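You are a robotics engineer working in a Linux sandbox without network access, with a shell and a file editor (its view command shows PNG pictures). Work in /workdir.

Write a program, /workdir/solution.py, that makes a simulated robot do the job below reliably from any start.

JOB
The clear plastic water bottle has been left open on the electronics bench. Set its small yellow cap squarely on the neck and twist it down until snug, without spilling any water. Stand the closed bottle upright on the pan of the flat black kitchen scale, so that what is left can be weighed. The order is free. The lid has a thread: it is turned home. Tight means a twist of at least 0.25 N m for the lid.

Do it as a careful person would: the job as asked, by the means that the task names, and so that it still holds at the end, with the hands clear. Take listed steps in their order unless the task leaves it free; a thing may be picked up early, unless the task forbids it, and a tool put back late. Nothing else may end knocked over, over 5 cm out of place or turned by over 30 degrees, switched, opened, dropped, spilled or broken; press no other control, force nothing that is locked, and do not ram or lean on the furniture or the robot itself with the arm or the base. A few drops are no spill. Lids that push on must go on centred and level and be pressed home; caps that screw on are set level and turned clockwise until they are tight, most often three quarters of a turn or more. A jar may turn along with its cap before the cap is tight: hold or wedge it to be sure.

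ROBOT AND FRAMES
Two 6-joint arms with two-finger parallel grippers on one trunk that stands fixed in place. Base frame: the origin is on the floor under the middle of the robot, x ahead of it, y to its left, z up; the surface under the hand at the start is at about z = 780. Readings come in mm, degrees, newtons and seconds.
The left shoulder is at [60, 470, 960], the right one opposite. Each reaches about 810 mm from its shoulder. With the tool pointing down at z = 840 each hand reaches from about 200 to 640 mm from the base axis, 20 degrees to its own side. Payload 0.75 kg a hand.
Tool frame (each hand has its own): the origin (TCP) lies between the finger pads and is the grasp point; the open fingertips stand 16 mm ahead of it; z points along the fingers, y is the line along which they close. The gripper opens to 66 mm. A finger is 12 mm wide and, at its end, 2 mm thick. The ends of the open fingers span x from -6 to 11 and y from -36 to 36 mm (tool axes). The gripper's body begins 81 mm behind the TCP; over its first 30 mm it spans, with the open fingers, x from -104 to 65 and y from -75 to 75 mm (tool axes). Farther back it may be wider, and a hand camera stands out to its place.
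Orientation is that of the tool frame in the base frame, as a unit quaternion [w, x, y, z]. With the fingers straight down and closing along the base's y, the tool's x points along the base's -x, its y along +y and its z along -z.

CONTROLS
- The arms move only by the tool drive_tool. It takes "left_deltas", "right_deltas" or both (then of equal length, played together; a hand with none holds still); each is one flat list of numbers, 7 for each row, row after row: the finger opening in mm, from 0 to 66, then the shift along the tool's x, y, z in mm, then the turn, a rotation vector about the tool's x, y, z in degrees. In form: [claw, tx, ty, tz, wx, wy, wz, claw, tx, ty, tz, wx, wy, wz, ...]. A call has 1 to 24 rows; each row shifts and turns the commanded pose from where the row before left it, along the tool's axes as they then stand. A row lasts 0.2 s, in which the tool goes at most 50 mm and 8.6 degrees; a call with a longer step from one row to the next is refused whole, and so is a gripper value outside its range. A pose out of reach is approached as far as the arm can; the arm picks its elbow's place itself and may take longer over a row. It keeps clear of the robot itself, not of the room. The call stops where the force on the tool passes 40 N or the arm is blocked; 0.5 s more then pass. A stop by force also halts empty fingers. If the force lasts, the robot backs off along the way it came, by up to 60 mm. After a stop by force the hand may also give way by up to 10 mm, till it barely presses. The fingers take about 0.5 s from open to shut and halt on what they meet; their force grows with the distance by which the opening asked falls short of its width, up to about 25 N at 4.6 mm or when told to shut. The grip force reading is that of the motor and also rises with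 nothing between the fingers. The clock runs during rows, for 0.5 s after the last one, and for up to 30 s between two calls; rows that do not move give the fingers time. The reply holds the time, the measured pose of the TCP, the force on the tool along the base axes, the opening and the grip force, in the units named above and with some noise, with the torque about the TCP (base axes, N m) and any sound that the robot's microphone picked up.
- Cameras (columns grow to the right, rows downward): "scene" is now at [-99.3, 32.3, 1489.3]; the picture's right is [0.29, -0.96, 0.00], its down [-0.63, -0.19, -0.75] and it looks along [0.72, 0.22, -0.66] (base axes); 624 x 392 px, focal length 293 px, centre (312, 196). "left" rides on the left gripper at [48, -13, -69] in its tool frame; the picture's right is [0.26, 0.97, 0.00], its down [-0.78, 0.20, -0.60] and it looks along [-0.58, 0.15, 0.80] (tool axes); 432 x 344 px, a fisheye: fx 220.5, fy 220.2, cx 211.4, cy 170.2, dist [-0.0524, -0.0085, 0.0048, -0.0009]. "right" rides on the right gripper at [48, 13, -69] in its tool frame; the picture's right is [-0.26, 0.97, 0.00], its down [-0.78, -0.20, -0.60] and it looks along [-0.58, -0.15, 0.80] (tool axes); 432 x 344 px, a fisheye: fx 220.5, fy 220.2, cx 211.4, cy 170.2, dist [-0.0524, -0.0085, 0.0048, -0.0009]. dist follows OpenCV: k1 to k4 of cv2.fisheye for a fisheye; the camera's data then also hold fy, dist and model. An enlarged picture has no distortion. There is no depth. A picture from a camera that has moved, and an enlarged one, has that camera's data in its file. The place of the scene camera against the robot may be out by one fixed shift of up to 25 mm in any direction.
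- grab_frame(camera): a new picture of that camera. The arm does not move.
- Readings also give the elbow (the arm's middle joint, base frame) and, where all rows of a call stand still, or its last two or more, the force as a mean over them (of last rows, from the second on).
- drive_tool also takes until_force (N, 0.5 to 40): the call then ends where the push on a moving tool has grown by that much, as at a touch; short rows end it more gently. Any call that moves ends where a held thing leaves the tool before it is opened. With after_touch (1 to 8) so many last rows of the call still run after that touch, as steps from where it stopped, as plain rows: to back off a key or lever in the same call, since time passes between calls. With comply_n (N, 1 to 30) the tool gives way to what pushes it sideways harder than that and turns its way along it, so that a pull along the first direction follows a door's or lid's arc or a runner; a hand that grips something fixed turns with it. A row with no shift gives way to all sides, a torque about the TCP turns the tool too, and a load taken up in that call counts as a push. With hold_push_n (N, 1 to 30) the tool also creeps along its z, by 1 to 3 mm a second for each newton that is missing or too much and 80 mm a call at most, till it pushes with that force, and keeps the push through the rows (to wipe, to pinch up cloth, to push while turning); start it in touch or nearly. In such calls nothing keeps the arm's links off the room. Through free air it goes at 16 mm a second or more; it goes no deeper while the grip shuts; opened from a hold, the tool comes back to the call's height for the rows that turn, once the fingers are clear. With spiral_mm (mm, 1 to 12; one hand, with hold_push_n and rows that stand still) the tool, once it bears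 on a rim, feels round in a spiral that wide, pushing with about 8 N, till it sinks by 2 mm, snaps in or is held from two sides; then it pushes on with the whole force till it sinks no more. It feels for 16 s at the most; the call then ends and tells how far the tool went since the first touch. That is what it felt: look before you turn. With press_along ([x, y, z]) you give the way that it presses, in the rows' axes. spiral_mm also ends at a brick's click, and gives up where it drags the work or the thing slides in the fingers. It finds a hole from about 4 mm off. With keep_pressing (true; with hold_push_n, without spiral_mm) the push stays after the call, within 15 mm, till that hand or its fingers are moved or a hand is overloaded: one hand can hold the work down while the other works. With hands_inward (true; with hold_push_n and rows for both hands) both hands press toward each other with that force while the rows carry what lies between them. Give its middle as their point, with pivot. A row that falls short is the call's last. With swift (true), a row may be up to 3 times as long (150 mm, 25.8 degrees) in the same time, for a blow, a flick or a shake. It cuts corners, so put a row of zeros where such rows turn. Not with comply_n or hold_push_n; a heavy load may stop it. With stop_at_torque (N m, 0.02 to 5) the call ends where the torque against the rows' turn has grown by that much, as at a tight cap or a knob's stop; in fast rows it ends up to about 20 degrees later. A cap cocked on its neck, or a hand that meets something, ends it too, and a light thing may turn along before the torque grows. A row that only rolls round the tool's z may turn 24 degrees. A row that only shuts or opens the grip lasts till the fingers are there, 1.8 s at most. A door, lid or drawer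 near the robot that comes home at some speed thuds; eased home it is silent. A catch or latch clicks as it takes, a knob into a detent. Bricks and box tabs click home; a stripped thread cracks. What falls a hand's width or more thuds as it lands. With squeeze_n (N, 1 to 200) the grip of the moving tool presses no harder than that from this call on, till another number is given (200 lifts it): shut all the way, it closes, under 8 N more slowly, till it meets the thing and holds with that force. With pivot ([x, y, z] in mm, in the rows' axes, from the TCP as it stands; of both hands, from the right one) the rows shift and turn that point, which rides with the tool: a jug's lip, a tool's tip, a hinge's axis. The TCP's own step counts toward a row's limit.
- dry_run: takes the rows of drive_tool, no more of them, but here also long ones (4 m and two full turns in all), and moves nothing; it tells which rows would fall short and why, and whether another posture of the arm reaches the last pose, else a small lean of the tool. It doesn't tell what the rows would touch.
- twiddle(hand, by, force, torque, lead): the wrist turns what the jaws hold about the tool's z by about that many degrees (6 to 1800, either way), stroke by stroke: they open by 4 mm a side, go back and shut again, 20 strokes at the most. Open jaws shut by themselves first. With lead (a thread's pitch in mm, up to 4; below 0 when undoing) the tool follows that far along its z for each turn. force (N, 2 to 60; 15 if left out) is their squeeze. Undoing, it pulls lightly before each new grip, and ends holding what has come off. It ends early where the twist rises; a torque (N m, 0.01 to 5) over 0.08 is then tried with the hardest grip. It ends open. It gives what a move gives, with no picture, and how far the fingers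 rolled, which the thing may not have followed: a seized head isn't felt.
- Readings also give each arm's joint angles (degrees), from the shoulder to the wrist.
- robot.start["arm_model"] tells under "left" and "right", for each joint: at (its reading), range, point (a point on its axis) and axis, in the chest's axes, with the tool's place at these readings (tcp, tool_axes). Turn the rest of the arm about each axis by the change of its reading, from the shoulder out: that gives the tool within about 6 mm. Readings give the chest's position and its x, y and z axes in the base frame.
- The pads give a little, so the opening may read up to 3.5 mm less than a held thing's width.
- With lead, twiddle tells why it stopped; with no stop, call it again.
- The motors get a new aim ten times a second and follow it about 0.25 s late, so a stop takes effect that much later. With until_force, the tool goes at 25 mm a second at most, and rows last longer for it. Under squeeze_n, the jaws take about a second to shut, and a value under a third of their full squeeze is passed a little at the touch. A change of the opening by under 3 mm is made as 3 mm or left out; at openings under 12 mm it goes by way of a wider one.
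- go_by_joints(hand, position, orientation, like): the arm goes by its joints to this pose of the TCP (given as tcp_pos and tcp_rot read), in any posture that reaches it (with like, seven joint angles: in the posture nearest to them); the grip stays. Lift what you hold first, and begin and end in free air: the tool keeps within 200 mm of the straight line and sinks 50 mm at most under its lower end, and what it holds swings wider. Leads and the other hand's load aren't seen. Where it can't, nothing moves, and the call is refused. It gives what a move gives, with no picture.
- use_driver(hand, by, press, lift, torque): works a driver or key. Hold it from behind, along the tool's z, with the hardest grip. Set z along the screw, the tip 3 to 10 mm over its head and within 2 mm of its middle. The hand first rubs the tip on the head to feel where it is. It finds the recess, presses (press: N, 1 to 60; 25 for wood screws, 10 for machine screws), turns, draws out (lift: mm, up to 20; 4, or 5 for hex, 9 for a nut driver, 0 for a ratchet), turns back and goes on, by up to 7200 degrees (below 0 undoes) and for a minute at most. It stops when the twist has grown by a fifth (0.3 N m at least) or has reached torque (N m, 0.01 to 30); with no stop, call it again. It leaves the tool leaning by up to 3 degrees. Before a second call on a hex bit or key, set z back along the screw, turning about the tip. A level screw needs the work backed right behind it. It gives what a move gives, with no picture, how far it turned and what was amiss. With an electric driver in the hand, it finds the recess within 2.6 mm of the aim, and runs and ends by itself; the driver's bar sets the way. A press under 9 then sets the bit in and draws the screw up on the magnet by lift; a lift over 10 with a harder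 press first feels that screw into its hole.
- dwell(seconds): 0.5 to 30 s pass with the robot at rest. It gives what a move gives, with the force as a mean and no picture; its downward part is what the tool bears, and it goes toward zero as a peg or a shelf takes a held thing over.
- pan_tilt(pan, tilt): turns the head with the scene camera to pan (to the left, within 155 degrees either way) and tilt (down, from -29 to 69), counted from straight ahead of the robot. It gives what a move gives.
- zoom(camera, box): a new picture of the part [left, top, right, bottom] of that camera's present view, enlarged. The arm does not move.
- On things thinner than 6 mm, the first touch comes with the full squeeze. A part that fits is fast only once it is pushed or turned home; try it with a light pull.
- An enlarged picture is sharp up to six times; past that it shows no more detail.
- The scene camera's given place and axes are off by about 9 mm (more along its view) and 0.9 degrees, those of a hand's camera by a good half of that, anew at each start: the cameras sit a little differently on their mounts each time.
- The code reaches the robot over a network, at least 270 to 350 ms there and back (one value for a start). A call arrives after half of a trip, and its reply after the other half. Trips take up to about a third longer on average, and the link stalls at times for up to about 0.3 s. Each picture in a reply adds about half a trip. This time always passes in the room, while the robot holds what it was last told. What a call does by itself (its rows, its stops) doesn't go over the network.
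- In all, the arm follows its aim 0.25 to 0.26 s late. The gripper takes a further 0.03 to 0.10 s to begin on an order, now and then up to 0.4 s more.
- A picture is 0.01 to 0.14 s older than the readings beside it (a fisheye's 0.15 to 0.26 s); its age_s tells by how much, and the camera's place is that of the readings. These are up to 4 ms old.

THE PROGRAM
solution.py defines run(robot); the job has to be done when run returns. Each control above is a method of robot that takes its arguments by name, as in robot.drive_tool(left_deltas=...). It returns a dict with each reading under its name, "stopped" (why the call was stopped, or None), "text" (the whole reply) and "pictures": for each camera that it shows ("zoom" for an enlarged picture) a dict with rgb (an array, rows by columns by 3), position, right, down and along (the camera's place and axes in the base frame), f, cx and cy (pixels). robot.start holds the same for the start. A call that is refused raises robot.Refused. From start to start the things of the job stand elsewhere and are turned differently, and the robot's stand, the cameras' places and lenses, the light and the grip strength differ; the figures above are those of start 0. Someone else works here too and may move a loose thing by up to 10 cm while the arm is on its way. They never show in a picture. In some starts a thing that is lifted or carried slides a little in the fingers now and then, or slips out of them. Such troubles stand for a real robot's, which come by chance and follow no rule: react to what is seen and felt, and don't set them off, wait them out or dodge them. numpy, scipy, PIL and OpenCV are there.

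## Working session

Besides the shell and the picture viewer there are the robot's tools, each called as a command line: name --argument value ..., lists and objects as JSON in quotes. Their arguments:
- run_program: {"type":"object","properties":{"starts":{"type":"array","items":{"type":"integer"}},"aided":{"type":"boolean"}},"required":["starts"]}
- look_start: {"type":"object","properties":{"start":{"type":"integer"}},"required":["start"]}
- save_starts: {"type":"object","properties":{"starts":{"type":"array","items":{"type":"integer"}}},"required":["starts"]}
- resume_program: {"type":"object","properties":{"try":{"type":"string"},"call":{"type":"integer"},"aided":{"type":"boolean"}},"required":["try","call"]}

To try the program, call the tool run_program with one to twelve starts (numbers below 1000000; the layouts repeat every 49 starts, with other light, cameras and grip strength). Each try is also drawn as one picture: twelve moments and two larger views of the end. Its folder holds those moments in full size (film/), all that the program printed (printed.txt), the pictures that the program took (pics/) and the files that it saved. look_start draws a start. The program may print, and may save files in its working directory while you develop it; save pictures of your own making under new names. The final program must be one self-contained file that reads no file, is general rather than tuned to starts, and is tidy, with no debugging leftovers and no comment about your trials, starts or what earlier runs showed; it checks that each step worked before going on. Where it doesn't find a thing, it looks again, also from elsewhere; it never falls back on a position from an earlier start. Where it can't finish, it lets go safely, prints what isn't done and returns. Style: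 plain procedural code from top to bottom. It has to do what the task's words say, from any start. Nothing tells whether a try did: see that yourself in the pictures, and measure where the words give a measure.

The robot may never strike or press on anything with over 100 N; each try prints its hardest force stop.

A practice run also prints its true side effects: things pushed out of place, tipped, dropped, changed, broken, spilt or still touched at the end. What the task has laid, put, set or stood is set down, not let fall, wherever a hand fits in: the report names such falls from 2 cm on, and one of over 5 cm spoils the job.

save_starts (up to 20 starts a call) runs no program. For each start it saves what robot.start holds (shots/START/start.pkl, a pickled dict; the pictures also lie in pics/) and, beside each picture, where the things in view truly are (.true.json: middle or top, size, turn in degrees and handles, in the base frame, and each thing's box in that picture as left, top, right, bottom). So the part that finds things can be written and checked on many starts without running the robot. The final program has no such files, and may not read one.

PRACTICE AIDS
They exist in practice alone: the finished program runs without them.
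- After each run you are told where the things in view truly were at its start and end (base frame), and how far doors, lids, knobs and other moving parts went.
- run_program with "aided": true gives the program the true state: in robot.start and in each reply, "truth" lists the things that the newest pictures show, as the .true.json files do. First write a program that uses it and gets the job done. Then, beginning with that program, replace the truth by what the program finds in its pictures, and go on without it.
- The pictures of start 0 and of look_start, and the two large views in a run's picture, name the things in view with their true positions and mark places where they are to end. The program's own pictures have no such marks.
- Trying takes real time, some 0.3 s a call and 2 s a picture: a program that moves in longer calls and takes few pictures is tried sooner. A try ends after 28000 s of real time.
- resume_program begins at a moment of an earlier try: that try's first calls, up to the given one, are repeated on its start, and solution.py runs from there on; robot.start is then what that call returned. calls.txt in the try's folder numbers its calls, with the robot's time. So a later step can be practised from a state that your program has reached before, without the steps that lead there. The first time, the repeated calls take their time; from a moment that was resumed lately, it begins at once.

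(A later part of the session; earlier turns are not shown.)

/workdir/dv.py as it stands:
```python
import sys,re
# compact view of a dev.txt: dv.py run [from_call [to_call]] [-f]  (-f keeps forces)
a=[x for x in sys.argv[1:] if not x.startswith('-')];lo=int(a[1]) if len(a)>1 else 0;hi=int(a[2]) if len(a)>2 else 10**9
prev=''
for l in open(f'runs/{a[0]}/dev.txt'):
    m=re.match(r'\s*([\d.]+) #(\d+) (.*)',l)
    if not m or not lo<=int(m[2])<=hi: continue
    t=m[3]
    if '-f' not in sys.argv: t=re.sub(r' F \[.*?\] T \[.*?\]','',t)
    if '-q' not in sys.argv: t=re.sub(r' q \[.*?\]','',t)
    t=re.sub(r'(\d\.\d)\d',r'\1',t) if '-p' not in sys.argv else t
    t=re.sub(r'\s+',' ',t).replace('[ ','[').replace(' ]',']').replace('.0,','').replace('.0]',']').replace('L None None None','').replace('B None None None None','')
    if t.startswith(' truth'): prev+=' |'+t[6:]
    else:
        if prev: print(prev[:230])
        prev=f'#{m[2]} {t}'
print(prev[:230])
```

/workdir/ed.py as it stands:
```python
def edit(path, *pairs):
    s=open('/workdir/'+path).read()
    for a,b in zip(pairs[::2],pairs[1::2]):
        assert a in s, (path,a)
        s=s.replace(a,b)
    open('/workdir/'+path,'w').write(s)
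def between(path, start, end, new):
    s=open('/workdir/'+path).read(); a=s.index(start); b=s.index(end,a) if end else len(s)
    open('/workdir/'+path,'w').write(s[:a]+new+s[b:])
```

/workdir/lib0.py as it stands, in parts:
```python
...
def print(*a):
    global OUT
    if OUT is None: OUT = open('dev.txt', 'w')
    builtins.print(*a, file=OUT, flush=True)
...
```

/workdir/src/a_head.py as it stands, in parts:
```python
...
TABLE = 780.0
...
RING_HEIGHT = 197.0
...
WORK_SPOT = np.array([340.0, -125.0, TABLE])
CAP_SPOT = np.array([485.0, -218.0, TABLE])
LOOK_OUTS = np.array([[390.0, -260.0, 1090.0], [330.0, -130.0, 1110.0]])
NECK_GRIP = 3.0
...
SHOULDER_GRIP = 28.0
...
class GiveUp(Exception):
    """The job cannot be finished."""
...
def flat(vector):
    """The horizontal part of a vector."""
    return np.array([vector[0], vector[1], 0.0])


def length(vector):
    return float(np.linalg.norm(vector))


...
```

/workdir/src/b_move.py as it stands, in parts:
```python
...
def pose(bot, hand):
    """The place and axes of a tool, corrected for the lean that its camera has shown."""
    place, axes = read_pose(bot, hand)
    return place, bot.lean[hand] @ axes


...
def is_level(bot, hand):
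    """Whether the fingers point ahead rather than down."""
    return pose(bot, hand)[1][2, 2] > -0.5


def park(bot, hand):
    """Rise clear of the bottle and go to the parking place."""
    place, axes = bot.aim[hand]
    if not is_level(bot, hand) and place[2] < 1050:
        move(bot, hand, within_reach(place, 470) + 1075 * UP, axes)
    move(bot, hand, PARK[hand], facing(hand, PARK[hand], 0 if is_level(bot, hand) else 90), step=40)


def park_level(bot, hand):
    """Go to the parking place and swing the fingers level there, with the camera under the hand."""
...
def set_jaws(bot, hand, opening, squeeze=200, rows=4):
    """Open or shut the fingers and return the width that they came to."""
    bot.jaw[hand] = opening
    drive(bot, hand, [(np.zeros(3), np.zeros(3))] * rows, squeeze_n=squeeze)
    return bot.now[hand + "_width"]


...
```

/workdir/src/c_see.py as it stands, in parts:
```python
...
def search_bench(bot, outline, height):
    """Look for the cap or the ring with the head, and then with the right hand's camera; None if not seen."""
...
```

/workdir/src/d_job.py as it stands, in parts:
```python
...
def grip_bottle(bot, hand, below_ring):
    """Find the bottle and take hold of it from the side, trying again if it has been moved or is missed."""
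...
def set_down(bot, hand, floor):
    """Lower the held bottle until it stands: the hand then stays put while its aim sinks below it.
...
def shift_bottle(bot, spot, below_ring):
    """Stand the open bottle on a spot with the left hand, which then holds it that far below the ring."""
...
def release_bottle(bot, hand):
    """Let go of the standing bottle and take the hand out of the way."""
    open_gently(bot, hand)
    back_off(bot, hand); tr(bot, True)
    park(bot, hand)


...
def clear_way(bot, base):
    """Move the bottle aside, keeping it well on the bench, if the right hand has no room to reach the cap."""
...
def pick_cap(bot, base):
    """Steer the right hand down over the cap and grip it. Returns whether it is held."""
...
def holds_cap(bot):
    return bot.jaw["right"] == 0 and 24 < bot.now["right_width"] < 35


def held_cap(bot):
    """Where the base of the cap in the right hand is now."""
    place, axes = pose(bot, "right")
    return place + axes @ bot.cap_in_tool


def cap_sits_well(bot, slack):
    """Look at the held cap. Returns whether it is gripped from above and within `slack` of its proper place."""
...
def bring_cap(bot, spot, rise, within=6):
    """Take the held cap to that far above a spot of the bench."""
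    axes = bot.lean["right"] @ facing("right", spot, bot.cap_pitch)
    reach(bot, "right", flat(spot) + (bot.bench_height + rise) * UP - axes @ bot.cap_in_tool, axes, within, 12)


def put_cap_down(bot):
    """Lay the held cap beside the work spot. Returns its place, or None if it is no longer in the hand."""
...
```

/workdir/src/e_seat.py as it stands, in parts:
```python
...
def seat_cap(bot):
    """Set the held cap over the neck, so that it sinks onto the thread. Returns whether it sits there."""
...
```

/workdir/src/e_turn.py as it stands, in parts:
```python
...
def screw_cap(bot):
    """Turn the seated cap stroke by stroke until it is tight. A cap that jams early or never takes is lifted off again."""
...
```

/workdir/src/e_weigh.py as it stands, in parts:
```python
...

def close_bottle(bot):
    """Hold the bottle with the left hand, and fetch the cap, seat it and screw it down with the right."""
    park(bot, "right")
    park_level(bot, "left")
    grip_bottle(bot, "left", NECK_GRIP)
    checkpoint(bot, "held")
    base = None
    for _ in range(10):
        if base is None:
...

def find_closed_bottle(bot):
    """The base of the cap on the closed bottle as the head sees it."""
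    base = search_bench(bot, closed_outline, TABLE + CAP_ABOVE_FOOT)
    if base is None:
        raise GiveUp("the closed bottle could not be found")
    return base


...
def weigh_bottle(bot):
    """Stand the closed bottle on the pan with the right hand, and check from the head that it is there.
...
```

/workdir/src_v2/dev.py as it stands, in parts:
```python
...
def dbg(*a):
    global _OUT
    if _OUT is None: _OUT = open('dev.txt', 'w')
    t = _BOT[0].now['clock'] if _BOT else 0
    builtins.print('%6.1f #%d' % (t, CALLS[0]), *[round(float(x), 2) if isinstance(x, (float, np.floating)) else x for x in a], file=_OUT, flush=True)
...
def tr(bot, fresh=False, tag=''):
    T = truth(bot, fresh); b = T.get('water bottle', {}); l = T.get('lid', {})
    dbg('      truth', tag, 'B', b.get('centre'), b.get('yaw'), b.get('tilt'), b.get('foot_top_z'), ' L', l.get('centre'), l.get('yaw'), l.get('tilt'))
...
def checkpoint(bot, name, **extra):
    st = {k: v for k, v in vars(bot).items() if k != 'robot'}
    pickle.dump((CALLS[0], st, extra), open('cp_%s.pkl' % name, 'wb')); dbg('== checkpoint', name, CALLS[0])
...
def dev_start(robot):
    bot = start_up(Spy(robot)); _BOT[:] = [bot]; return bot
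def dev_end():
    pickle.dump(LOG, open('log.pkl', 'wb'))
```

View /workdir/view/m.png

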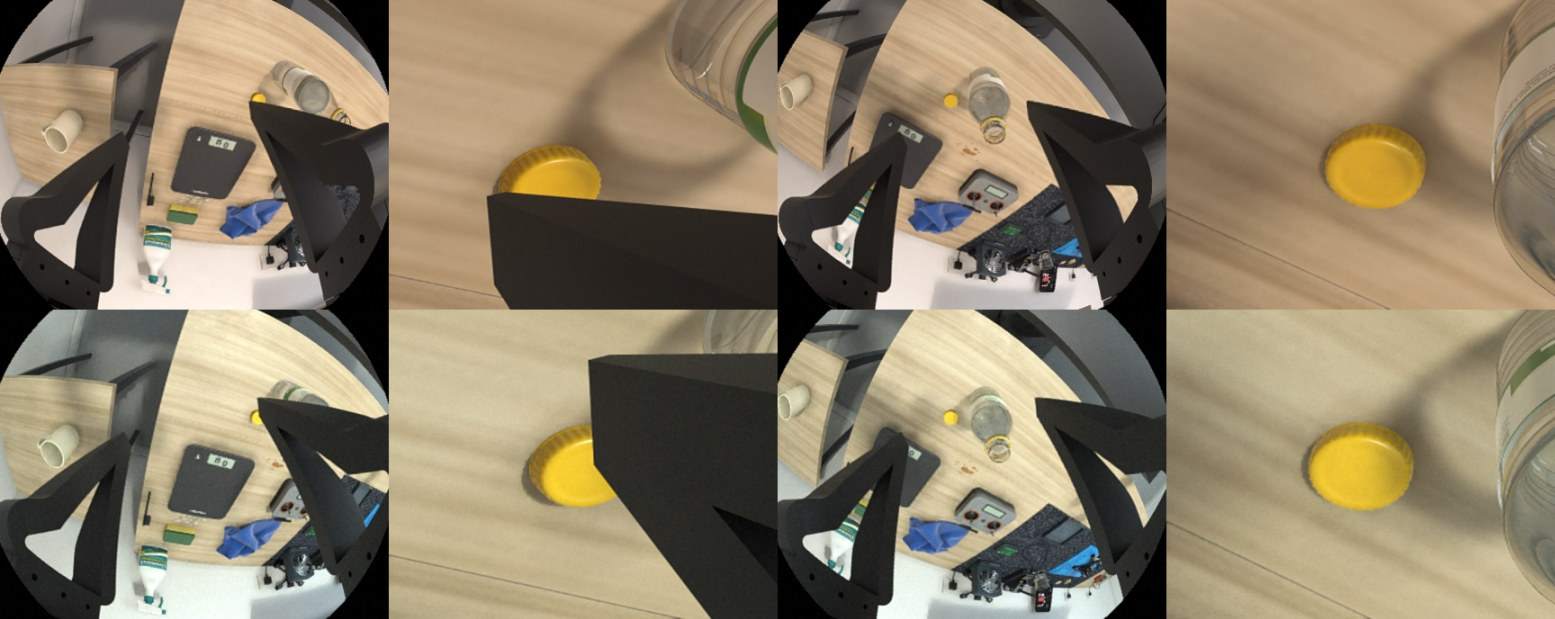

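```bash
cd /workdir && python3 - <<'E'
exec(open('ed.py').read())
edit('src/a_head.py',"CAP_SPOT = ","SIDE_SPOT = np.array([380.0, 140.0, TABLE])\nCAP_SPOT = ")
between('src/e_weigh.py','def close_bottle','def find_closed_bottle','''def find_cap(bot):
    """The place of the cap on the bench. The bottle is moved aside if it hides the cap or is in the right hand's way."""
    set_jaws(bot, "right", 66)
    park(bot, "right")
    base = search_bench(bot, cap_outline, TABLE)
    if base is None:
        shift_bottle(bot, SIDE_SPOT, NECK_GRIP)
        base = search_bench(bot, cap_outline, TABLE)
    if base is None:
        raise GiveUp("the cap could not be found")
    base[2] = TABLE
    dbg("cap in scene", base); tr(bot)
    clear_way(bot, base)
    return base


def close_bottle(bot):
    """Hold the bottle with the left hand, and fetch the cap, seat it and screw it down with the right."""
    park(bot, "right")
    park_level(bot, "left")
    grip_bottle(bot, "left", NECK_GRIP)
    checkpoint(bot, "held")
    base = None
    for _ in range(10):
        if pick_cap(bot, find_cap(bot) if base is None else base):
            bring_cap(bot, held_cap(bot), 40)
            bring_cap(bot, CAP_SPOT, 40)
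            if cap_sits_well(bot, 4):
                shift_bottle(bot, WORK_SPOT, SHOULDER_GRIP)
                checkpoint(bot, "ready")
                if cap_sits_well(bot, 5) and seat_cap(bot) and screw_cap(bot):
                    bot.capped = True
                    checkpoint(bot, "tight")
                    set_jaws(bot, "right", 66)
                    park_level(bot, "right")
                    release_bottle(bot, "left")
                    checkpoint(bot, "free")
                    return
        base = put_cap_down(bot) if holds_cap(bot) else None
    raise GiveUp("the cap could not be set on the neck and turned tight")


''')
s=open('src/e_weigh.py').read()
s+='''

def let_go(bot):
    """Put down whatever is still held, and take the hands clear."""
    if holds_cap(bot) and not is_level(bot, "right") and length(flat(held_cap(bot) - pose(bot, "left")[0])) > 40:
        put_cap_down(bot)
    for hand in ("right", "left"):
        if is_level(bot, hand) and bot.jaw[hand] == 0:
            set_down(bot, hand, TABLE + RING_HEIGHT)
            release_bottle(bot, hand)
        else:
            set_jaws(bot, hand, 66)
            park(bot, hand)


def do_job(bot):
    try:
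        close_bottle(bot)
        weigh_bottle(bot)
        print("Done: the cap is tight and the bottle stands on the pan.")
    except (GiveUp, bot.robot.Refused) as trouble:
        dbg("GIVEUP", trouble)
        left_over = "the bottle is not on the pan" if bot.capped else "the cap is not tight and the bottle is not on the pan"
        print(f"Not done: {left_over}, because {trouble}.")
        let_go(bot)
'''
open('src/e_weigh.py','w').write(s)
E
cat > e19.py <<'E'
def run(robot):
  bot = dev_start(robot)
  try:
    do_job(bot)
  finally:
    dev_end()
E
./mk.sh e19.py; python3 dv.py 032_start11 95 104 | cut -c1-150
```

```text
#100 low right p [452.4 -102.4 796.6] err [5.0 2.4 5.6] rerr [0.9 -0.7 0.4] w 49.9
#100 cap in tool [0.8 0.7 18] bench 778.5
#102 gripped right p [451. -104.6 796.3] err [3.6 0.2 5.3] rerr [0.3 -0.3 -0.3] w 30.4 | B [459 142 887] 69.0 0 [780 993] L [451 -102 787] -90.0 0
```

run_program --starts '[9,10,11,12,13,14,15,16,17,18,19,20]' --aided true

```text
start 9: the program ran to its end; ended at 464 s after 354 calls; force stops 0; side effects: none; picture: runs/034_start9/film.png
truly, at the start (base frame, mm): water bottle middle [386.0, 25.0, 886.0], turned 132.0 degrees; kitchen scale pan top [675.0, -140.0, 798.0], turned -90.0 degrees; lid middle [450.0, -100.0, 786.0], turned -90.0 degrees
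truly, at the end (base frame, mm): water bottle middle [690.0, -135.0, 904.0], turned 99.0 degrees; kitchen scale pan top [675.0, -140.0, 798.0], turned -90.0 degrees; propeller tray middle [577.0, 500.0, 789.0], turned -90.0 degrees; kitchen scale tare button middle [571.0, -195.0, 799.0], slid to -0.0 (shut 0.0, open 2.0); throttle stick middle [641.0, 182.0, 840.0], turned to -0.0 degrees (shut 0.0, open 48.0); lid middle [690.0, -135.0, 1008.0], turned -7.0 degrees; arming switch middle [676.0, 201.0, 832.0], turned to -0.0 degrees (shut 0.0, open 40.0)
truly, parts that move: kitchen scale tare button slides from 0 (shut) to 2 (open) mm: -0 at the start, -0 to -0 on the way, -0 at the end; throttle stick turns from 0 (shut) to 48 (open) degrees: -0 at the start, -0 to -0 on the way, -0 at the end; pitch stick turns from 0 (shut) to 24 (open) degrees: -0 at the start, -0 to -0 on the way, -0 at the end; arming switch turns from 0 (shut) to 40 (open) degrees: -0 at the start, -0 to -0 on the way, -0 at the end; radio power key slides from 0 (shut) to 2 (open) mm: -0 at the start, -0 to -0 on the way, -0 at the end; flux remover spray trigger turns from 0 (shut) to 20 (open) degrees: -0 at the start, -0 to -0 on the way, -0 at the end
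Done: the cap is tight and the bottle stands on the pan.

start 10: the program ran to its end; ended at 509 s after 377 calls; force stops 0; side effects: none; picture: runs/034_start10/film.png
truly, at the start (base frame, mm): water bottle middle [487.0, 17.0, 886.0], turned 136.0 degrees; kitchen scale pan top [675.0, -140.0, 798.0], turned -90.0 degrees; lid middle [450.0, -100.0, 786.0], turned -90.0 degrees
truly, at the end (base frame, mm): water bottle middle [686.0, -146.0, 904.0], turned 106.0 degrees; kitchen scale pan top [675.0, -140.0, 798.0], turned -90.0 degrees; propeller tray middle [577.0, 500.0, 789.0], turned -90.0 degrees; kitchen scale tare button middle [571.0, -195.0, 799.0], slid to -0.0 (shut 0.0, open 2.0); throttle stick middle [641.0, 182.0, 840.0], turned to -0.0 degrees (shut 0.0, open 48.0); lid middle [686.0, -146.0, 1008.0], turned -2.0 degrees; arming switch middle [676.0, 201.0, 832.0], turned to -0.0 degrees (shut 0.0, open 40.0)
truly, parts that move: kitchen scale tare button slides from 0 (shut) to 2 (open) mm: -0 at the start, -0 to -0 on the way, -0 at the end; throttle stick turns from 0 (shut) to 48 (open) degrees: -0 at the start, -0 to -0 on the way, -0 at the end; pitch stick turns from 0 (shut) to 24 (open) degrees: -0 at the start, -0 to -0 on the way, -0 at the end; arming switch turns from 0 (shut) to 40 (open) degrees: -0 at the start, -0 to -0 on the way, -0 at the end; radio power key slides from 0 (shut) to 2 (open) mm: -0 at the start, -0 to -0 on the way, -0 at the end; flux remover spray trigger turns from 0 (shut) to 20 (open) degrees: -0 at the start, -0 to -0 on the way, -0 at the end
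Done: the cap is tight and the bottle stands on the pan.

start 11: the program ran to its end; ended at 535 s after 426 calls; force stops 0; side effects: none; picture: runs/034_start11/film.png
truly, at the start (base frame, mm): water bottle middle [497.0, 96.0, 886.0], turned 67.0 degrees; kitchen scale pan top [675.0, -140.0, 798.0], turned -90.0 degrees; lid middle [450.0, -100.0, 786.0], turned -90.0 degrees; propeller tray middle [577.0, 500.0, 789.0], turned -90.0 degrees
truly, at the end (base frame, mm): water bottle middle [661.0, -138.0, 904.0], turned 67.0 degrees; propeller tray middle [577.0, 500.0, 789.0], turned -90.0 degrees; lid middle [661.0, -138.0, 1008.0], turned 35.0 degrees; kitchen scale tare button middle [571.0, -195.0, 799.0], slid to -0.0 (shut 0.0, open 2.0); throttle stick middle [641.0, 182.0, 840.0], turned to -0.0 degrees (shut 0.0, open 48.0); arming switch middle [676.0, 201.0, 832.0], turned to -0.0 degrees (shut 0.0, open 40.0)
truly, parts that move: kitchen scale tare button slides from 0 (shut) to 2 (open) mm: -0 at the start, -0 to -0 on the way, -0 at the end; throttle stick turns from 0 (shut) to 48 (open) degrees: -0 at the start, -0 to -0 on the way, -0 at the end; arming switch turns from 0 (shut) to 40 (open) degrees: -0 at the start, -0 to -0 on the way, -0 at the end; radio power key slides from 0 (shut) to 2 (open) mm: -0 at the start, -0 to -0 on the way, -0 at the end; pitch stick turns from 0 (shut) to 24 (open) degrees: -0 at the start, -0 to -0 on the way, -0 at the end; flux remover spray trigger turns from 0 (shut) to 20 (open) degrees: -0 at the start, -0 to -0 on the way, -0 at the end
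Done: the cap is tight and the bottle stands on the pan.

start 12: the program ran to its end; ended at 485 s after 364 calls; force stops 0; side effects: none; picture: runs/034_start12/film.png
truly, at the start (base frame, mm): water bottle middle [436.0, 28.0, 886.0], turned -11.0 degrees; kitchen scale pan top [675.0, -190.0, 798.0], turned -90.0 degrees; lid middle [450.0, -150.0, 786.0], turned -90.0 degrees
truly, at the end (base frame, mm): water bottle middle [683.0, -192.0, 904.0], turned -49.0 degrees; kitchen scale pan top [675.0, -190.0, 798.0], turned -90.0 degrees; propeller tray middle [577.0, 450.0, 789.0], turned -90.0 degrees; kitchen scale tare button middle [571.0, -245.0, 799.0], slid to -0.0 (shut 0.0, open 2.0); lid middle [683.0, -192.0, 1008.0], turned -6.0 degrees; throttle stick middle [641.0, 132.0, 840.0], turned to -0.0 degrees (shut 0.0, open 48.0)
truly, parts that move: kitchen scale tare button slides from 0 (shut) to 2 (open) mm: -0 at the start, -0 to -0 on the way, -0 at the end; throttle stick turns from 0 (shut) to 48 (open) degrees: -0 at the start, -0 to -0 on the way, -0 at the end; radio power key slides from 0 (shut) to 2 (open) mm: -0 at the start, -0 to -0 on the way, -0 at the end; pitch stick turns from 0 (shut) to 24 (open) degrees: -0 at the start, -0 to -0 on the way, -0 at the end; arming switch turns from 0 (shut) to 40 (open) degrees: -0 at the start, -0 to -0 on the way, -0 at the end; flux remover spray trigger turns from 0 (shut) to 20 (open) degrees: -0 at the start, -0 to -0 on the way, -0 at the end
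Done: the cap is tight and the bottle stands on the pan.

start 13: the program ran to its end; ended at 576 s after 422 calls; force stops 0; side effects: none; picture: runs/034_start13/film.png
truly, at the start (base frame, mm): water bottle middle [430.0, 20.0, 886.0], turned 10.0 degrees; kitchen scale pan top [675.0, -140.0, 798.0], turned -90.0 degrees; lid middle [450.0, -100.0, 786.0], turned -90.0 degrees
truly, at the end (base frame, mm): water bottle middle [676.0, -144.0, 904.0], turned -25.0 degrees; kitchen scale pan top [675.0, -140.0, 798.0], turned -90.0 degrees; propeller tray middle [577.0, 500.0, 789.0], turned -90.0 degrees; kitchen scale tare button middle [571.0, -195.0, 799.0], slid to -0.0 (shut 0.0, open 2.0); lid middle [676.0, -144.0, 1008.0], turned -166.0 degrees; throttle stick middle [641.0, 182.0, 840.0], turned to -0.0 degrees (shut 0.0, open 48.0); arming switch middle [676.0, 201.0, 832.0], turned to -0.0 degrees (shut 0.0, open 40.0); radio power key middle [649.0, 140.0, 820.0], slid to -0.0 (shut 0.0, open 2.0); radio transmitter middle [649.0, 140.0, 800.0], turned -90.0 degrees
truly, parts that move: throttle stick turns from 0 (shut) to 48 (open) degrees: -0 at the start, -0 to -0 on the way, -0 at the end; kitchen scale tare button slides from 0 (shut) to 2 (open) mm: -0 at the start, -0 to -0 on the way, -0 at the end; arming switch turns from 0 (shut) to 40 (open) degrees: -0 at the start, -0 to -0 on the way, -0 at the end; radio power key slides from 0 (shut) to 2 (open) mm: -0 at the start, -0 to -0 on the way, -0 at the end; pitch stick turns from 0 (shut) to 24 (open) degrees: -0 at the start, -0 to -0 on the way, -0 at the end; flux remover spray trigger turns from 0 (shut) to 20 (open) degrees: -0 at the start, -0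 to -0 on the way, -0 at the end
Done: the cap is tight and the bottle stands on the pan.

start 14: the program ran to its end; ended at 515 s after 380 calls; force stops 0; side effects: none; picture: runs/034_start14/film.png
truly, at the start (base frame, mm): water bottle middle [387.0, 77.0, 886.0], turned -104.0 degrees; kitchen scale pan top [675.0, -90.0, 798.0], turned -90.0 degrees; lid middle [450.0, -50.0, 786.0], turned -90.0 degrees
truly, at the end (base frame, mm): water bottle middle [687.0, -92.0, 904.0], turned -131.0 degrees; kitchen scale pan top [675.0, -90.0, 798.0], turned -90.0 degrees; throttle stick middle [641.0, 232.0, 840.0], turned to -0.0 degrees (shut 0.0, open 48.0); propeller tray middle [577.0, 550.0, 789.0], turned -90.0 degrees; arming switch middle [676.0, 251.0, 832.0], turned to -0.0 degrees (shut 0.0, open 40.0); kitchen scale tare button middle [571.0, -145.0, 799.0], slid to -0.0 (shut 0.0, open 2.0); radio power key middle [649.0, 190.0, 820.0], slid to -0.0 (shut 0.0, open 2.0); radio transmitter middle [649.0, 190.0, 800.0], turned -90.0 degrees; pitch stick middle [649.0, 148.0, 842.0], turned to -0.0 degrees (shut 0.0, open 24.0)
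truly, parts that move: throttle stick turns from 0 (shut) to 48 (open) degrees: -0 at the start, -0 to -0 on the way, -0 at the end; kitchen scale tare button slides from 0 (shut) to 2 (open) mm: -0 at the start, -0 to -0 on the way, -0 at the end; pitch stick turns from 0 (shut) to 24 (open) degrees: -0 at the start, -0 to -0 on the way, -0 at the end; arming switch turns from 0 (shut) to 40 (open) degrees: -0 at the start, -0 to -0 on the way, -0 at the end; radio power key slides from 0 (shut) to 2 (open) mm: -0 at the start, -0 to -0 on the way, -0 at the end; flux remover spray trigger turns from 0 (shut) to 20 (open) degrees: -0 at the start, -0 to -0 on the way, -0 at the end
Done: the cap is tight and the bottle stands on the pan.

start 15: the program ran to its end; ended at 528 s after 393 calls; force stops 0; side effects: none; picture: runs/034_start15/film.png
truly, at the start (base frame, mm): water bottle middle [427.0, 46.0, 886.0], turned -124.0 degrees; kitchen scale pan top [675.0, -190.0, 798.0], turned -90.0 degrees; lid middle [450.0, -150.0, 786.0], turned -90.0 degrees
truly, at the end (base frame, mm): water bottle middle [675.0, -206.0, 904.0], turned 146.0 degrees; kitchen scale pan top [675.0, -190.0, 798.0], turned -90.0 degrees; lid middle [675.0, -206.0, 1008.0], turned -58.0 degrees; propeller tray middle [577.0, 450.0, 789.0], turned -90.0 degrees; kitchen scale tare button middle [571.0, -245.0, 799.0], slid to -0.0 (shut 0.0, open 2.0)
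truly, parts that move: kitchen scale tare button slides from 0 (shut) to 2 (open) mm: -0 at the start, -0 to -0 on the way, -0 at the end; throttle stick turns from 0 (shut) to 48 (open) degrees: -0 at the start, -0 to -0 on the way, -0 at the end; radio power key slides from 0 (shut) to 2 (open) mm: -0 at the start, -0 to -0 on the way, -0 at the end; arming switch turns from 0 (shut) to 40 (open) degrees: -0 at the start, -0 to -0 on the way, -0 at the end; pitch stick turns from 0 (shut) to 24 (open) degrees: -0 at the start, -0 to -0 on the way, -0 at the end; flux remover spray trigger turns from 0 (shut) to 20 (open) degrees: -0 at the start, -0 to -0 on the way, -0 at the end
Done: the cap is tight and the bottle stands on the pan.

start 16: the program ran to its end; ended at 589 s after 428 calls; force stops 0; side effects: none; picture: runs/034_start16/film.png
truly, at the start (base frame, mm): water bottle middle [453.0, -68.0, 886.0], turned 71.0 degrees; kitchen scale pan top [675.0, -190.0, 798.0], turned -90.0 degrees; lid middle [450.0, -150.0, 786.0], turned -90.0 degrees
truly, at the end (base frame, mm): water bottle middle [673.0, -182.0, 904.0], turned 51.0 degrees; kitchen scale pan top [675.0, -190.0, 798.0], turned -90.0 degrees; lid middle [673.0, -182.0, 1008.0], turned -174.0 degrees; kitchen scale tare button middle [571.0, -245.0, 799.0], slid to -0.0 (shut 0.0, open 2.0); propeller tray middle [577.0, 450.0, 789.0], turned -90.0 degrees
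truly, parts that move: kitchen scale tare button slides from 0 (shut) to 2 (open) mm: -0 at the start, -0 to -0 on the way, -0 at the end; pitch stick turns from 0 (shut) to 24 (open) degrees: -0 at the start, -0 to -0 on the way, -0 at the end; radio power key slides from 0 (shut) to 2 (open) mm: -0 at the start, -0 to -0 on the way, -0 at the end; throttle stick turns from 0 (shut) to 48 (open) degrees: -0 at the start, -0 to -0 on the way, -0 at the end; arming switch turns from 0 (shut) to 40 (open) degrees: -0 at the start, -0 to -0 on the way, -0 at the end; flux remover spray trigger turns from 0 (shut) to 20 (open) degrees: -0 at the start, -0 to -0 on the way, -0 at the end
Done: the cap is tight and the bottle stands on the pan.

start 17: the program ran to its end; ended at 487 s after 360 calls; force stops 0; side effects: none; picture: runs/034_start17/film.png
truly, at the start (base frame, mm): water bottle middle [488.0, 139.0, 886.0], turned -74.0 degrees; kitchen scale pan top [675.0, -140.0, 798.0], turned -90.0 degrees; lid middle [450.0, -100.0, 786.0], turned -90.0 degrees
truly, at the end (base frame, mm): water bottle middle [650.0, -146.0, 904.0], turned -116.0 degrees; lid middle [650.0, -146.0, 1008.0], turned 0.0 degrees; propeller tray middle [577.0, 500.0, 789.0], turned -90.0 degrees; kitchen scale tare button middle [571.0, -195.0, 799.0], slid to -0.0 (shut 0.0, open 2.0); throttle stick middle [641.0, 182.0, 840.0], turned to -0.0 degrees (shut 0.0, open 48.0)
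truly, parts that move: kitchen scale tare button slides from 0 (shut) to 2 (open) mm: -0 at the start, -0 to -0 on the way, -0 at the end; throttle stick turns from 0 (shut) to 48 (open) degrees: -0 at the start, -0 to -0 on the way, -0 at the end; radio power key slides from 0 (shut) to 2 (open) mm: -0 at the start, -0 to -0 on the way, -0 at the end; arming switch turns from 0 (shut) to 40 (open) degrees: -0 at the start, -0 to -0 on the way, -0 at the end; pitch stick turns from 0 (shut) to 24 (open) degrees: -0 at the start, -0 to -0 on the way, -0 at the end; flux remover spray trigger turns from 0 (shut) to 20 (open) degrees: -0 at the start, -0 to -0 on the way, -0 at the end
Done: the cap is tight and the bottle stands on the pan.

start 18: the program ran to its end; ended at 623 s after 461 calls; force stops 0; side effects: none; picture: runs/034_start18/film.png
truly, at the start (base frame, mm): water bottle middle [361.0, -15.0, 886.0], turned 141.0 degrees; kitchen scale pan top [675.0, -140.0, 798.0], turned -90.0 degrees; lid middle [450.0, -100.0, 786.0], turned -90.0 degrees
truly, at the end (base frame, mm): water bottle middle [694.0, -143.0, 904.0], turned 104.0 degrees; kitchen scale pan top [675.0, -140.0, 798.0], turned -90.0 degrees; propeller tray middle [577.0, 500.0, 789.0], turned -90.0 degrees; throttle stick middle [641.0, 182.0, 840.0], turned to -0.0 degrees (shut 0.0, open 48.0); kitchen scale tare button middle [571.0, -195.0, 799.0], slid to -0.0 (shut 0.0, open 2.0); arming switch middle [676.0, 201.0, 832.0], turned to -0.0 degrees (shut 0.0, open 40.0); lid middle [694.0, -143.0, 1008.0], turned -6.0 degrees; radio power key middle [649.0, 140.0, 820.0], slid to -0.0 (shut 0.0, open 2.0); radio transmitter middle [649.0, 140.0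, 800.0], turned -90.0 degrees; pitch stick middle [649.0, 98.0, 842.0], turned to -0.0 degrees (shut 0.0, open 24.0)
truly, parts that move: kitchen scale tare button slides from 0 (shut) to 2 (open) mm: -0 at the start, -0 to -0 on the way, -0 at the end; throttle stick turns from 0 (shut) to 48 (open) degrees: -0 at the start, -0 to -0 on the way, -0 at the end; arming switch turns from 0 (shut) to 40 (open) degrees: -0 at the start, -0 to -0 on the way, -0 at the end; pitch stick turns from 0 (shut) to 24 (open) degrees: -0 at the start, -0 to -0 on the way, -0 at the end; radio power key slides from 0 (shut) to 2 (open) mm: -0 at the start, -0 to -0 on the way, -0 at the end; flux remover spray trigger turns from 0 (shut) to 20 (open) degrees: -0 at the start, -0 to -0 on the way, -0 at the end
Done: the cap is tight and the bottle stands on the pan.

start 19: the program ran to its end; ended at 490 s after 385 calls; force stops 0; side effects: none; picture: runs/034_start19/film.png
truly, at the start (base frame, mm): water bottle middle [405.0, 55.0, 886.0], turned 67.0 degrees; kitchen scale pan top [675.0, -90.0, 798.0], turned -90.0 degrees; lid middle [450.0, -50.0, 786.0], turned -90.0 degrees
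truly, at the end (base frame, mm): water bottle middle [676.0, -83.0, 904.0], turned 33.0 degrees; kitchen scale pan top [675.0, -90.0, 798.0], turned -90.0 degrees; throttle stick middle [641.0, 232.0, 840.0], turned to -0.0 degrees (shut 0.0, open 48.0); propeller tray middle [577.0, 550.0, 789.0], turned -90.0 degrees; arming switch middle [676.0, 251.0, 832.0], turned to -0.0 degrees (shut 0.0, open 40.0); radio power key middle [649.0, 190.0, 820.0], slid to -0.0 (shut 0.0, open 2.0); radio transmitter middle [649.0, 190.0, 800.0], turned -90.0 degrees; pitch stick middle [649.0, 148.0, 842.0], turned to -0.0 degrees (shut 0.0, open 24.0); kitchen scale tare button middle [571.0, -145.0, 799.0], slid to -0.0 (shut 0.0, open 2.0)
truly, parts that move: throttle stick turns from 0 (shut) to 48 (open) degrees: -0 at the start, -0 to -0 on the way, -0 at the end; kitchen scale tare button slides from 0 (shut) to 2 (open) mm: -0 at the start, -0 to -0 on the way, -0 at the end; pitch stick turns from 0 (shut) to 24 (open) degrees: -0 at the start, -0 to -0 on the way, -0 at the end; arming switch turns from 0 (shut) to 40 (open) degrees: -0 at the start, -0 to -0 on the way, -0 at the end; radio power key slides from 0 (shut) to 2 (open) mm: -0 at the start, -0 to -0 on the way, -0 at the end; flux remover spray trigger turns from 0 (shut) to 20 (open) degrees: -0 at the start, -0 to -0 on the way, -0 at the end
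Done: the cap is tight and the bottle stands on the pan.

start 20: the program ran to its end; ended at 548 s after 446 calls; force stops 0; side effects: none; picture: runs/034_start20/film.png
truly, at the start (base frame, mm): water bottle middle [378.0, -62.0, 886.0], turned -61.0 degrees; kitchen scale pan top [675.0, -140.0, 798.0], turned -90.0 degrees
truly, at the end (base frame, mm): water bottle middle [690.0, -127.0, 904.0], turned -94.0 degrees; kitchen scale pan top [675.0, -140.0, 798.0], turned -90.0 degrees; kitchen scale tare button middle [571.0, -195.0, 799.0], slid to -0.0 (shut 0.0, open 2.0); propeller tray middle [577.0, 500.0, 789.0], turned -90.0 degrees; throttle stick middle [641.0, 182.0, 840.0], turned to -0.0 degrees (shut 0.0, open 48.0); lid middle [690.0, -127.0, 1008.0], turned -8.0 degrees; arming switch middle [676.0, 201.0, 832.0], turned to -0.0 degrees (shut 0.0, open 40.0)
truly, parts that move: kitchen scale tare button slides from 0 (shut) to 2 (open) mm: -0 at the start, -0 to -0 on the way, -0 at the end; throttle stick turns from 0 (shut) to 48 (open) degrees: -0 at the start, -0 to -0 on the way, -0 at the end; pitch stick turns from 0 (shut) to 24 (open) degrees: -0 at the start, -0 to -0 on the way, -0 at the end; radio power key slides from 0 (shut) to 2 (open) mm: -0 at the start, -0 to -0 on the way, -0 at the end; arming switch turns from 0 (shut) to 40 (open) degrees: -0 at the start, -0 to -0 on the way, -0 at the end; flux remover spray trigger turns from 0 (shut) to 20 (open) degrees: -0 at the start, -0 to -0 on the way, -0 at the end
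Done: the cap is tight and the bottle stands on the pan.
```

```bash
cd /workdir; python3 ev.py 034 | cut -c1-400; python3 wv.py 034; grep -h "cap sits" runs/034_*/dev.txt | awk 'NR%3==1' | sed 's/.*cap sits//' | tr '\n' ' '
```

```text
start9 L23.0@19 R30.6@43 c12 L35.6@98 gap-8.3 T268.0:0.44 R29.2@273 c17 off [21.83 7.11 0. ]
start10 L23.2@23 c11 L23.6@73 R30.8@95 c12 L36.5@150 gap-8.7 T260.0:0.4 R26.6@299 c16 off [17.76 -2.24 0. ]
start11 L22.9@22 c9 L22.9@73 R30.4@97 c14 L36.6@162 gap-4.4 gap-6.4 T268.0:0.42 R31.0@348 c16 off [-10.61 -1.15 0. ]
start12 L24.0@29 R30.4@60 c14 L36.8@124 gap-6.8 T268.0:0.45 R27.6@286 c16 off [13.74 -4.18 0. ]
start13 L23.1@24 c10 L23.0@77 R30.6@103 c11 L37.1@156 gap-7.0 T442.0:0.38 R28.2@344 c16 off [5.67 1.53 0. ]
start14 L23.1@19 c8 L22.8@71 R30.6@93 c13 L36.3@151 gap-6.6 T264.0:0.25 R27.3@302 c16 off [15.65 -2.25 0. ]
start15 L23.4@26 R30.8@62 capslid(1,20) c6 LEFT c1 L22.6@96 c3 LEFT c1 L22.6@121 c10 L35.1@163 capslid(1,21) capslid(-0,21) gap-6.2 T264.0:0.4 R29.6@316 c16 off [ 4.61 -13.41 0. ]
start16 L23.1@23 c7 L23.4@76 R30.4@101 c12 L37.0@160 gap-7.1 T450.0:0.42 R28.4@351 c16 off [4.5 7.35 0. ]
start17 L23.3@24 R30.7@57 c16 L35.2@123 gap-7.1 T276.0:0.43 R28.6@284 c16 off [-18.61 -0. 0. ]
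start18 L22.4@25 c4 SLID L22.7@65 c9 L22.7@112 R30.8@134 c3 SLID    >> drive_tool ["left hand out of reach, approached as far as the ar L22.7@173 c8    >> drive_tool ["left hand out of reach, approached as far as the ar L35.2@223 capslid(4,20) gap-6.9 T272.0:0.39 R27.5@380 c17 off [27.48 -1.29 0. ]
start19 L22.7@24 c9 L22.7@74 R30.5@99 c13 L36.7@158 capslid(1,23) gap-7.7 T264.0:0.42 R28.9@308 c16 off [7.17 5.38 0. ]
start20 L22.4@24 c9 L23.2@152 R30.4@172 c11 L35.7@224 gap-8.7 T268.0:0.21 R26.2@368 c16 off [22.26 14.09 0. ]
start9 w 29.2->25.6 slide@lift 5.6 @end 6.6 foot [0, 3, 9, 15, 27, 44, 41, 36, 36, 35, 33, 35, 36, 34, 34, 34, 36] tilt 4.0 lag -28 stand 6.6 lowlag -19
start10 w 26.6->24.7 slide@lift -0.5 @end 2.4 foot [0, 2, 12, 18, 31, 48, 49, 43, 41, 39, 38, 38, 38, 38, 37, 40] tilt 3.0 lag -31 stand 2.8 lowlag -18
start11 w 31.0->29.8 slide@lift 1.4 @end 2.1 foot [0, 2, 12, 15, 28, 41, 47, 42, 40, 38, 39, 37, 38, 37, 39, 39] tilt 4.0 lag -28 stand 2.8 lowlag -19
start12 w 27.6->25.2 slide@lift 3.1 @end 3.6 foot [0, 3, 14, 26, 41, 45, 40, 39, 40, 38, 38, 37, 37, 38, 35, 40] tilt 3.0 lag -25 stand 4.1 lowlag -18
start13 w 28.2->27.7 slide@lift 0.8 @end 1.3 foot [0, 4, 14, 19, 34, 49, 44, 41, 41, 41, 40, 39, 40, 40, 40, 40] tilt 2.0 lag -27 stand 1.0 lowlag -19
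start14 w 27.3->25.2 slide@lift 3.7 @end 3.8 foot [0, 0, 9, 17, 32, 47, 40, 37, 37, 36, 37, 36, 35, 35, 36, 36] tilt 4.0 lag -28 stand 4.3 lowlag -20
start15 w 29.6->24.6 slide@lift 5.3 @end 6.1 foot [0, 0, 6, 16, 30, 44, 40, 37, 35, 33, 34, 33, 33, 33, 32, 33] tilt 5.0 lag -30 stand 6.9 lowlag -16
start16 w 28.4->25.7 slide@lift 3.6 @end 4.3 foot [0, 1, 12, 22, 35, 45, 39, 37, 37, 37, 35, 36, 34, 35, 35, 35] tilt 4.0 lag -25 stand 5.4 lowlag -16
start17 w 28.6->26.3 slide@lift 5.6 @end 7.3 foot [0, -1, 9, 11, 27, 39, 41, 38, 37, 36, 33, 36, 34, 34, 33, 33] tilt 2.0 lag -28 stand 7.3 lowlag -17
start18 w 27.5->25.1 slide@lift 3.1 @end 2.8 foot [0, 0, 10, 17, 31, 46, 40, 39, 38, 39, 37, 36, 37, 37, 36, 37, 38] tilt 4.0 lag -26 stand 3.0 lowlag -18
start19 w 28.9->25.7 slide@lift 0.5 @end 5.1 foot [0, 4, 15, 19, 33, 51, 45, 41, 41, 41, 40, 35, 37, 36, 35, 34] tilt 3.0 lag -27 stand 5.0 lowlag -20
start20 w 26.2->25.5 slide@lift 1.6 @end 1.6 foot [0, 3, 14, 29, 45, 42, 40, 39, 39, 36, 39, 38, 38, 39, 38, 39] tilt 3.0 lag -26 stand 2.3 lowlag -18
 [ 1.26 -0.49 17.18] 30.8  [ 1.95  0.01 17.66] 30.4  [ 1.28  0.16 17.32] 30.4  [ 3.56 -0.35 17.53] 30.6  [ 2.39 -0.18 17.19] 30.6  [ 0.78 -0.55 20.27] 30.4  [ 2.5  -0.25 17.26] 30.4  [ 3.04 -0.01 18.4 ] 30.6  [ 3.05 -0.79 16.87] 30.8  [ 0.73 -0.09 17.32] 30.5  [ 2.22 -0.69 16.67] 30.4  [ 1.36 -0.17 17.53] 30.6 
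```

View /workdir/runs/034_start17/film.png

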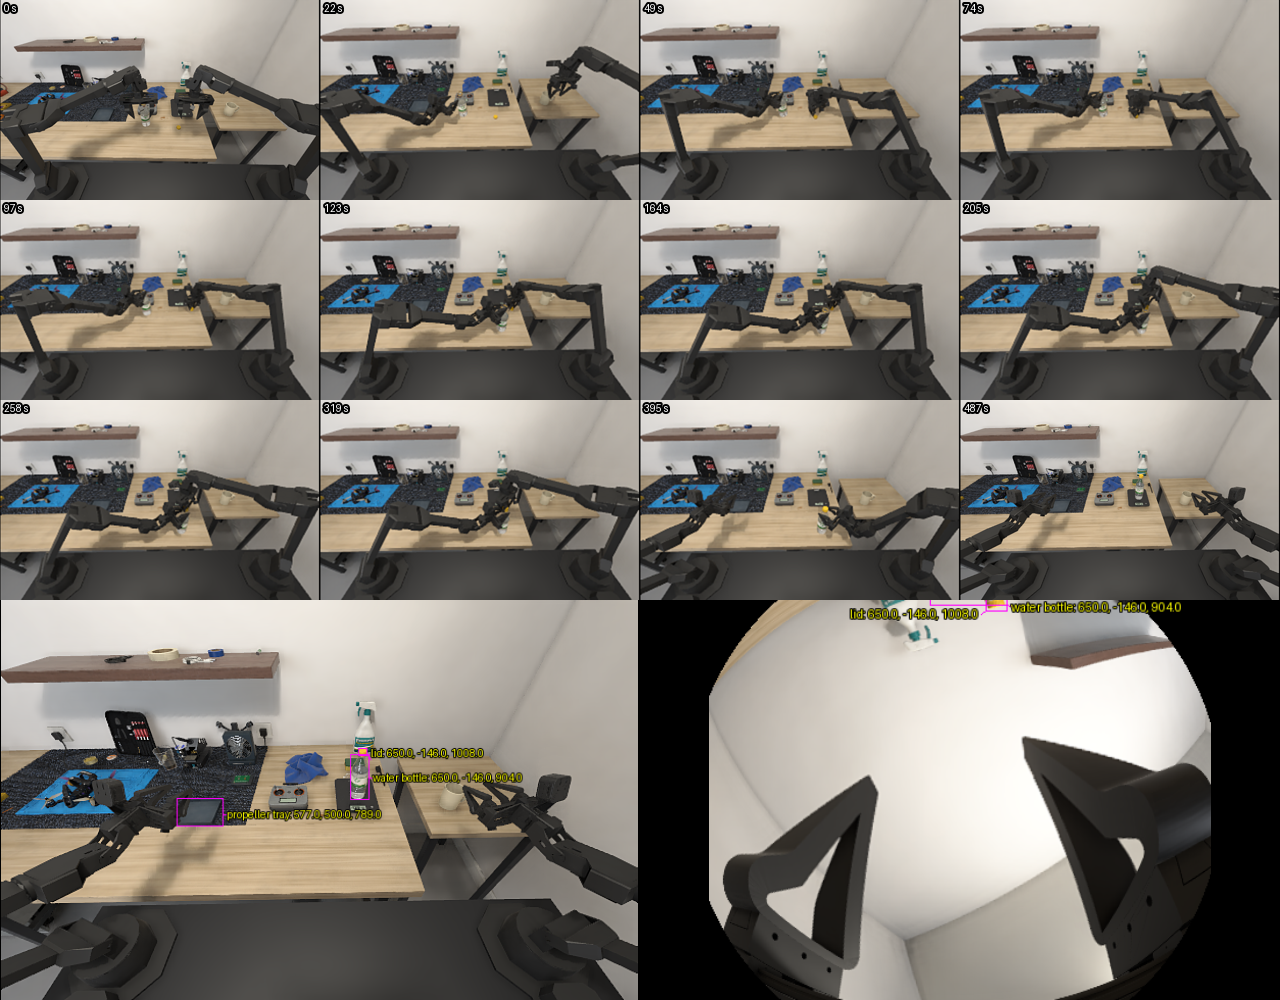

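```bash
cd /workdir && for s in 9 10 11 12 13 14 15 16 17 18 19 20; do echo "s$s fr $(grep friction runs/034_start$s/dev.txt | awk '{print $4}') | $(grep ' twist' runs/034_start$s/dev.txt | tail -9 | awk '{printf "%d:%s ", $4, $5}') w $(grep ' twist' runs/034_start$s/dev.txt | tail -1 | awk '{print $6}') | $(awk '/checkpoint seated/{f=1} /checkpoint tight/{f=0} f&&/truth/' runs/034_start$s/dev.txt | sed 's/.*B \[[^]]*\] //; s/\[780[^]]*\]//; s/L \[[^,]*,[^,]*,//; s/\.0//g' | tr '\n' ';')"; done; python3 dv.py 034_start18 140 175 | grep -v "band\|seen" | cut -c1-200
```

```text
s9 fr 0.05 | 182:0.04 195:-0.0 208:0.03 221:0.05 234:0.04 247:0.09 260:0.31 264:0.34 268:0.44  w 29.9 | 122 1    992] -172 1;122 1    991] 97 1;122 1    990] 16 1;
s10 fr 0.03 | 156:0.09 169:0.07 182:0.03 195:0.06 208:0.02 221:0.07 234:0.07 247:0.17 260:0.4  w 30.4 | 123 0    992] -177 1;124 0    991] 91 1;124 1    990] 15 1;
s11 fr 0.04 | 182:0.05 195:0.02 208:0.05 221:0.04 234:-0.0 247:0.1 260:0.33 264:0.37 268:0.42  w 30.1 | 45 0    992] -175 1;45 0    991] 94 0;45 0    990] 13 0;
s12 fr 0.04 | 182:0.02 195:0.02 208:0.06 221:0.03 234:-0.05 247:0.07 260:0.34 264:0.35 268:0.45  w 30.0 | -23 0    992] -170 0;-23 0    991] 100 0;-23 0    990] 20 0;
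s13 fr 0.02 | 338:0.06 351:0.02 364:0.07 377:0.02 390:0.06 403:0.1 416:0.09 429:0.15 442:0.38  w 30.6 | -2 0    996] -174 1;-2 0    994] 114 0;-2 0    992] 24 0;-2 1    991] -67 1;-2 1    990] -143 1;
s14 fr 0.03 | 169:0.05 182:0.02 195:0.1 208:0.03 221:0.05 234:0.07 247:0.15 260:0.35 264:0.25  w 30.3 | -114 1    992] -177 0;-114 0    991] 91 0;-114 0    990] 17 0;
s15 fr 0.04 | 169:0.01 182:0.03 195:0.06 208:0.0 221:-0.01 234:-0.0 247:0.11 260:0.36 264:0.4  w 30.0 | -137 1    992] -171 1;-137 1    991] 97 1;-137 1    991] 18 1;
s16 fr 0.05 | 364:0.01 377:0.02 390:0.06 403:0.03 416:0.04 429:0.13 442:0.3 446:0.35 450:0.42  w 30.0 | 63 0    996] -168 1;63 0    995] 110 0;64 0    992] 9 0;64 0    991] -82 0;64 0    990] -161 0;
s17 fr 0.05 | 208:0.01 221:0.03 234:0.04 247:0.01 260:0.18 264:0.26 268:0.36 272:0.36 276:0.43  w 29.9 | -106 0    992] -173 0;-106 1    991] 96 1;-109 0    990] 7 0;
s18 fr 0.02 | 195:0.05 208:0.03 221:0.04 234:0.03 247:0.09 260:0.26 264:0.28 268:0.36 272:0.39  w 29.9 | 132 0    992] -169 1;131 1    991] 100 1;126 1    990] 16 1;
s19 fr 0.03 | 169:0.07 182:0.01 195:0.04 208:0.03 221:0.03 234:0.03 247:0.09 260:0.3 264:0.42  w 30.0 | 52 1    992] -172 1;52 1    991] 97 1;51 0    990] 18 1;
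s20 fr 0.03 | 182:0.07 195:0.06 208:0.04 221:0.04 234:0.11 247:0.1 260:0.28 264:0.28 268:0.21  w 30.0 | -67 0    992] -172 0;-67 0    991] 97 0;-72 1    990] 15 1;
#140 pick_out cap_outline 33384 [484.7 -219.8 823.3] [484.3 -219.5 824.7] 0.8
#140 cap sits [3.0 -0.7 16.8] 30.8 | B [351 27 887] 140.0 0 [780 993] L [485 -221 830] -103.0 1
#142 carry left p [357.4 30.2 987.7] err [0.2 -1.1 -19.6] rerr [1.8 1.1 0.1] w 22.4
#143 yellow 2607 1.0 | B [351 27 887] 140.0 0 [780 993] L [485 -221 831] -103.0 1
#144 carry left p [357. 30.2 987.7] err [-0.2 -1.2 -31.6] rerr [3.2 2.1 -0.1] w 22.4
#145 yellow 2607 1.0 | B [350 28 887] 140.0 0 [780 993] L [485 -221 831] -103.0 1
#146 carry left p [358.4 30.5 1004.4] err [0.6 -1.0 -26.9] rerr [2.7 1.8 0.1] w 21.8
#147 yellow 2607 0.1 | B [353 27 887] 141.0 0 [780 993] L [485 -221 832] -103.0 1
#149 lower left p [358.4 30.2 1004.9] err [0.8 -1.2 -22.4] rerr [2.7 1.6 0.1] w 21.8
#150 lower left p [358.3 30. 1008.] err [0.7 -1.4 -15.3] rerr [2. 1.3 0.1] w 21.8
#151 lower left p [358.3 30.2 1008.7] err [0.7 -1.2 -10.6] rerr [1.6 0.9 0.1] w 21.8
#152 lower left p [358.5 30. 1004.8] err [0.9 -1.4 -10.5] rerr [1.5 0.9 -0.1] w 21.8
#153 lower left p [358.6 30. 1004.8] err [1.0 -1.4 -6.5] rerr [0.9 0.5 -0.] w 21.8
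#154 lower left p [358.6 30.1 1004.8] err [1.0 -1.3 -2.5] rerr [0.5 0.2 0.1] w 21.8
#155 lower left p [358.6 30.1 1004.8] err [1.0 -1.3 1.4] rerr [-0. -0.2 -0.1] w 21.8
#156 lower left p [358.6 30. 1004.7] err [1.0 -1.4 5.3] rerr [-0.5 -0.5 -0.1] w 21.8
#157 lower left p [358.8 30. 1004.6] err [1.2 -1.4 9.2] rerr [-0.9 -0.7 0.1] w 21.8
#158 lower left p [359. 30. 1004.5] err [1.4 -1.4 13.1] rerr [-1.4 -1. 0.1] w 21.8
#159 lower left p [359.1 29.8 1004.5] err [1.5 -1.6 17.1] rerr [-1.8 -1.3 0.] w 21.8
#160 lower left p [359.2 29.8 1004.4] err [1.6 -1.6 21] rerr [-2.2 -1.6 0.1] w 21.8 | B [354 24 887] 141.0 1 [780 994] L [485 -221 835] -103.0 1
#162  >> drive_tool ["left hand out of reach, approached as far as the arm can: row 1 (row 1: the arm can't take that pose from this posture; short by 0.0 mm and 4.0 degrees)"]
#166 station 70 left p [318.1 89. 988.6] err [-2.1 1.1 -39.1] rerr [0.8 0.4 0.] w 65.8
#169 station 35 left p [345. 57.7 982.5] err [-1.8 3.9 -29.5] rerr [-0.1 -0. -0.] w 65.8
#171 at bottle left p [362.8 26.4 988.] err [-1.2 4.0 -29.2] rerr [-0.6 -0.1 0.1] w 65.8
#173 gripped left p [362.5 24.9 986.8] err [-1.5 2.5 -30.4] rerr [-0.2 -0.1 0.] w 22.7 | B [356 22 887] 141.0 0 [780 993] L [486 -220 837] -103.0 1
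```

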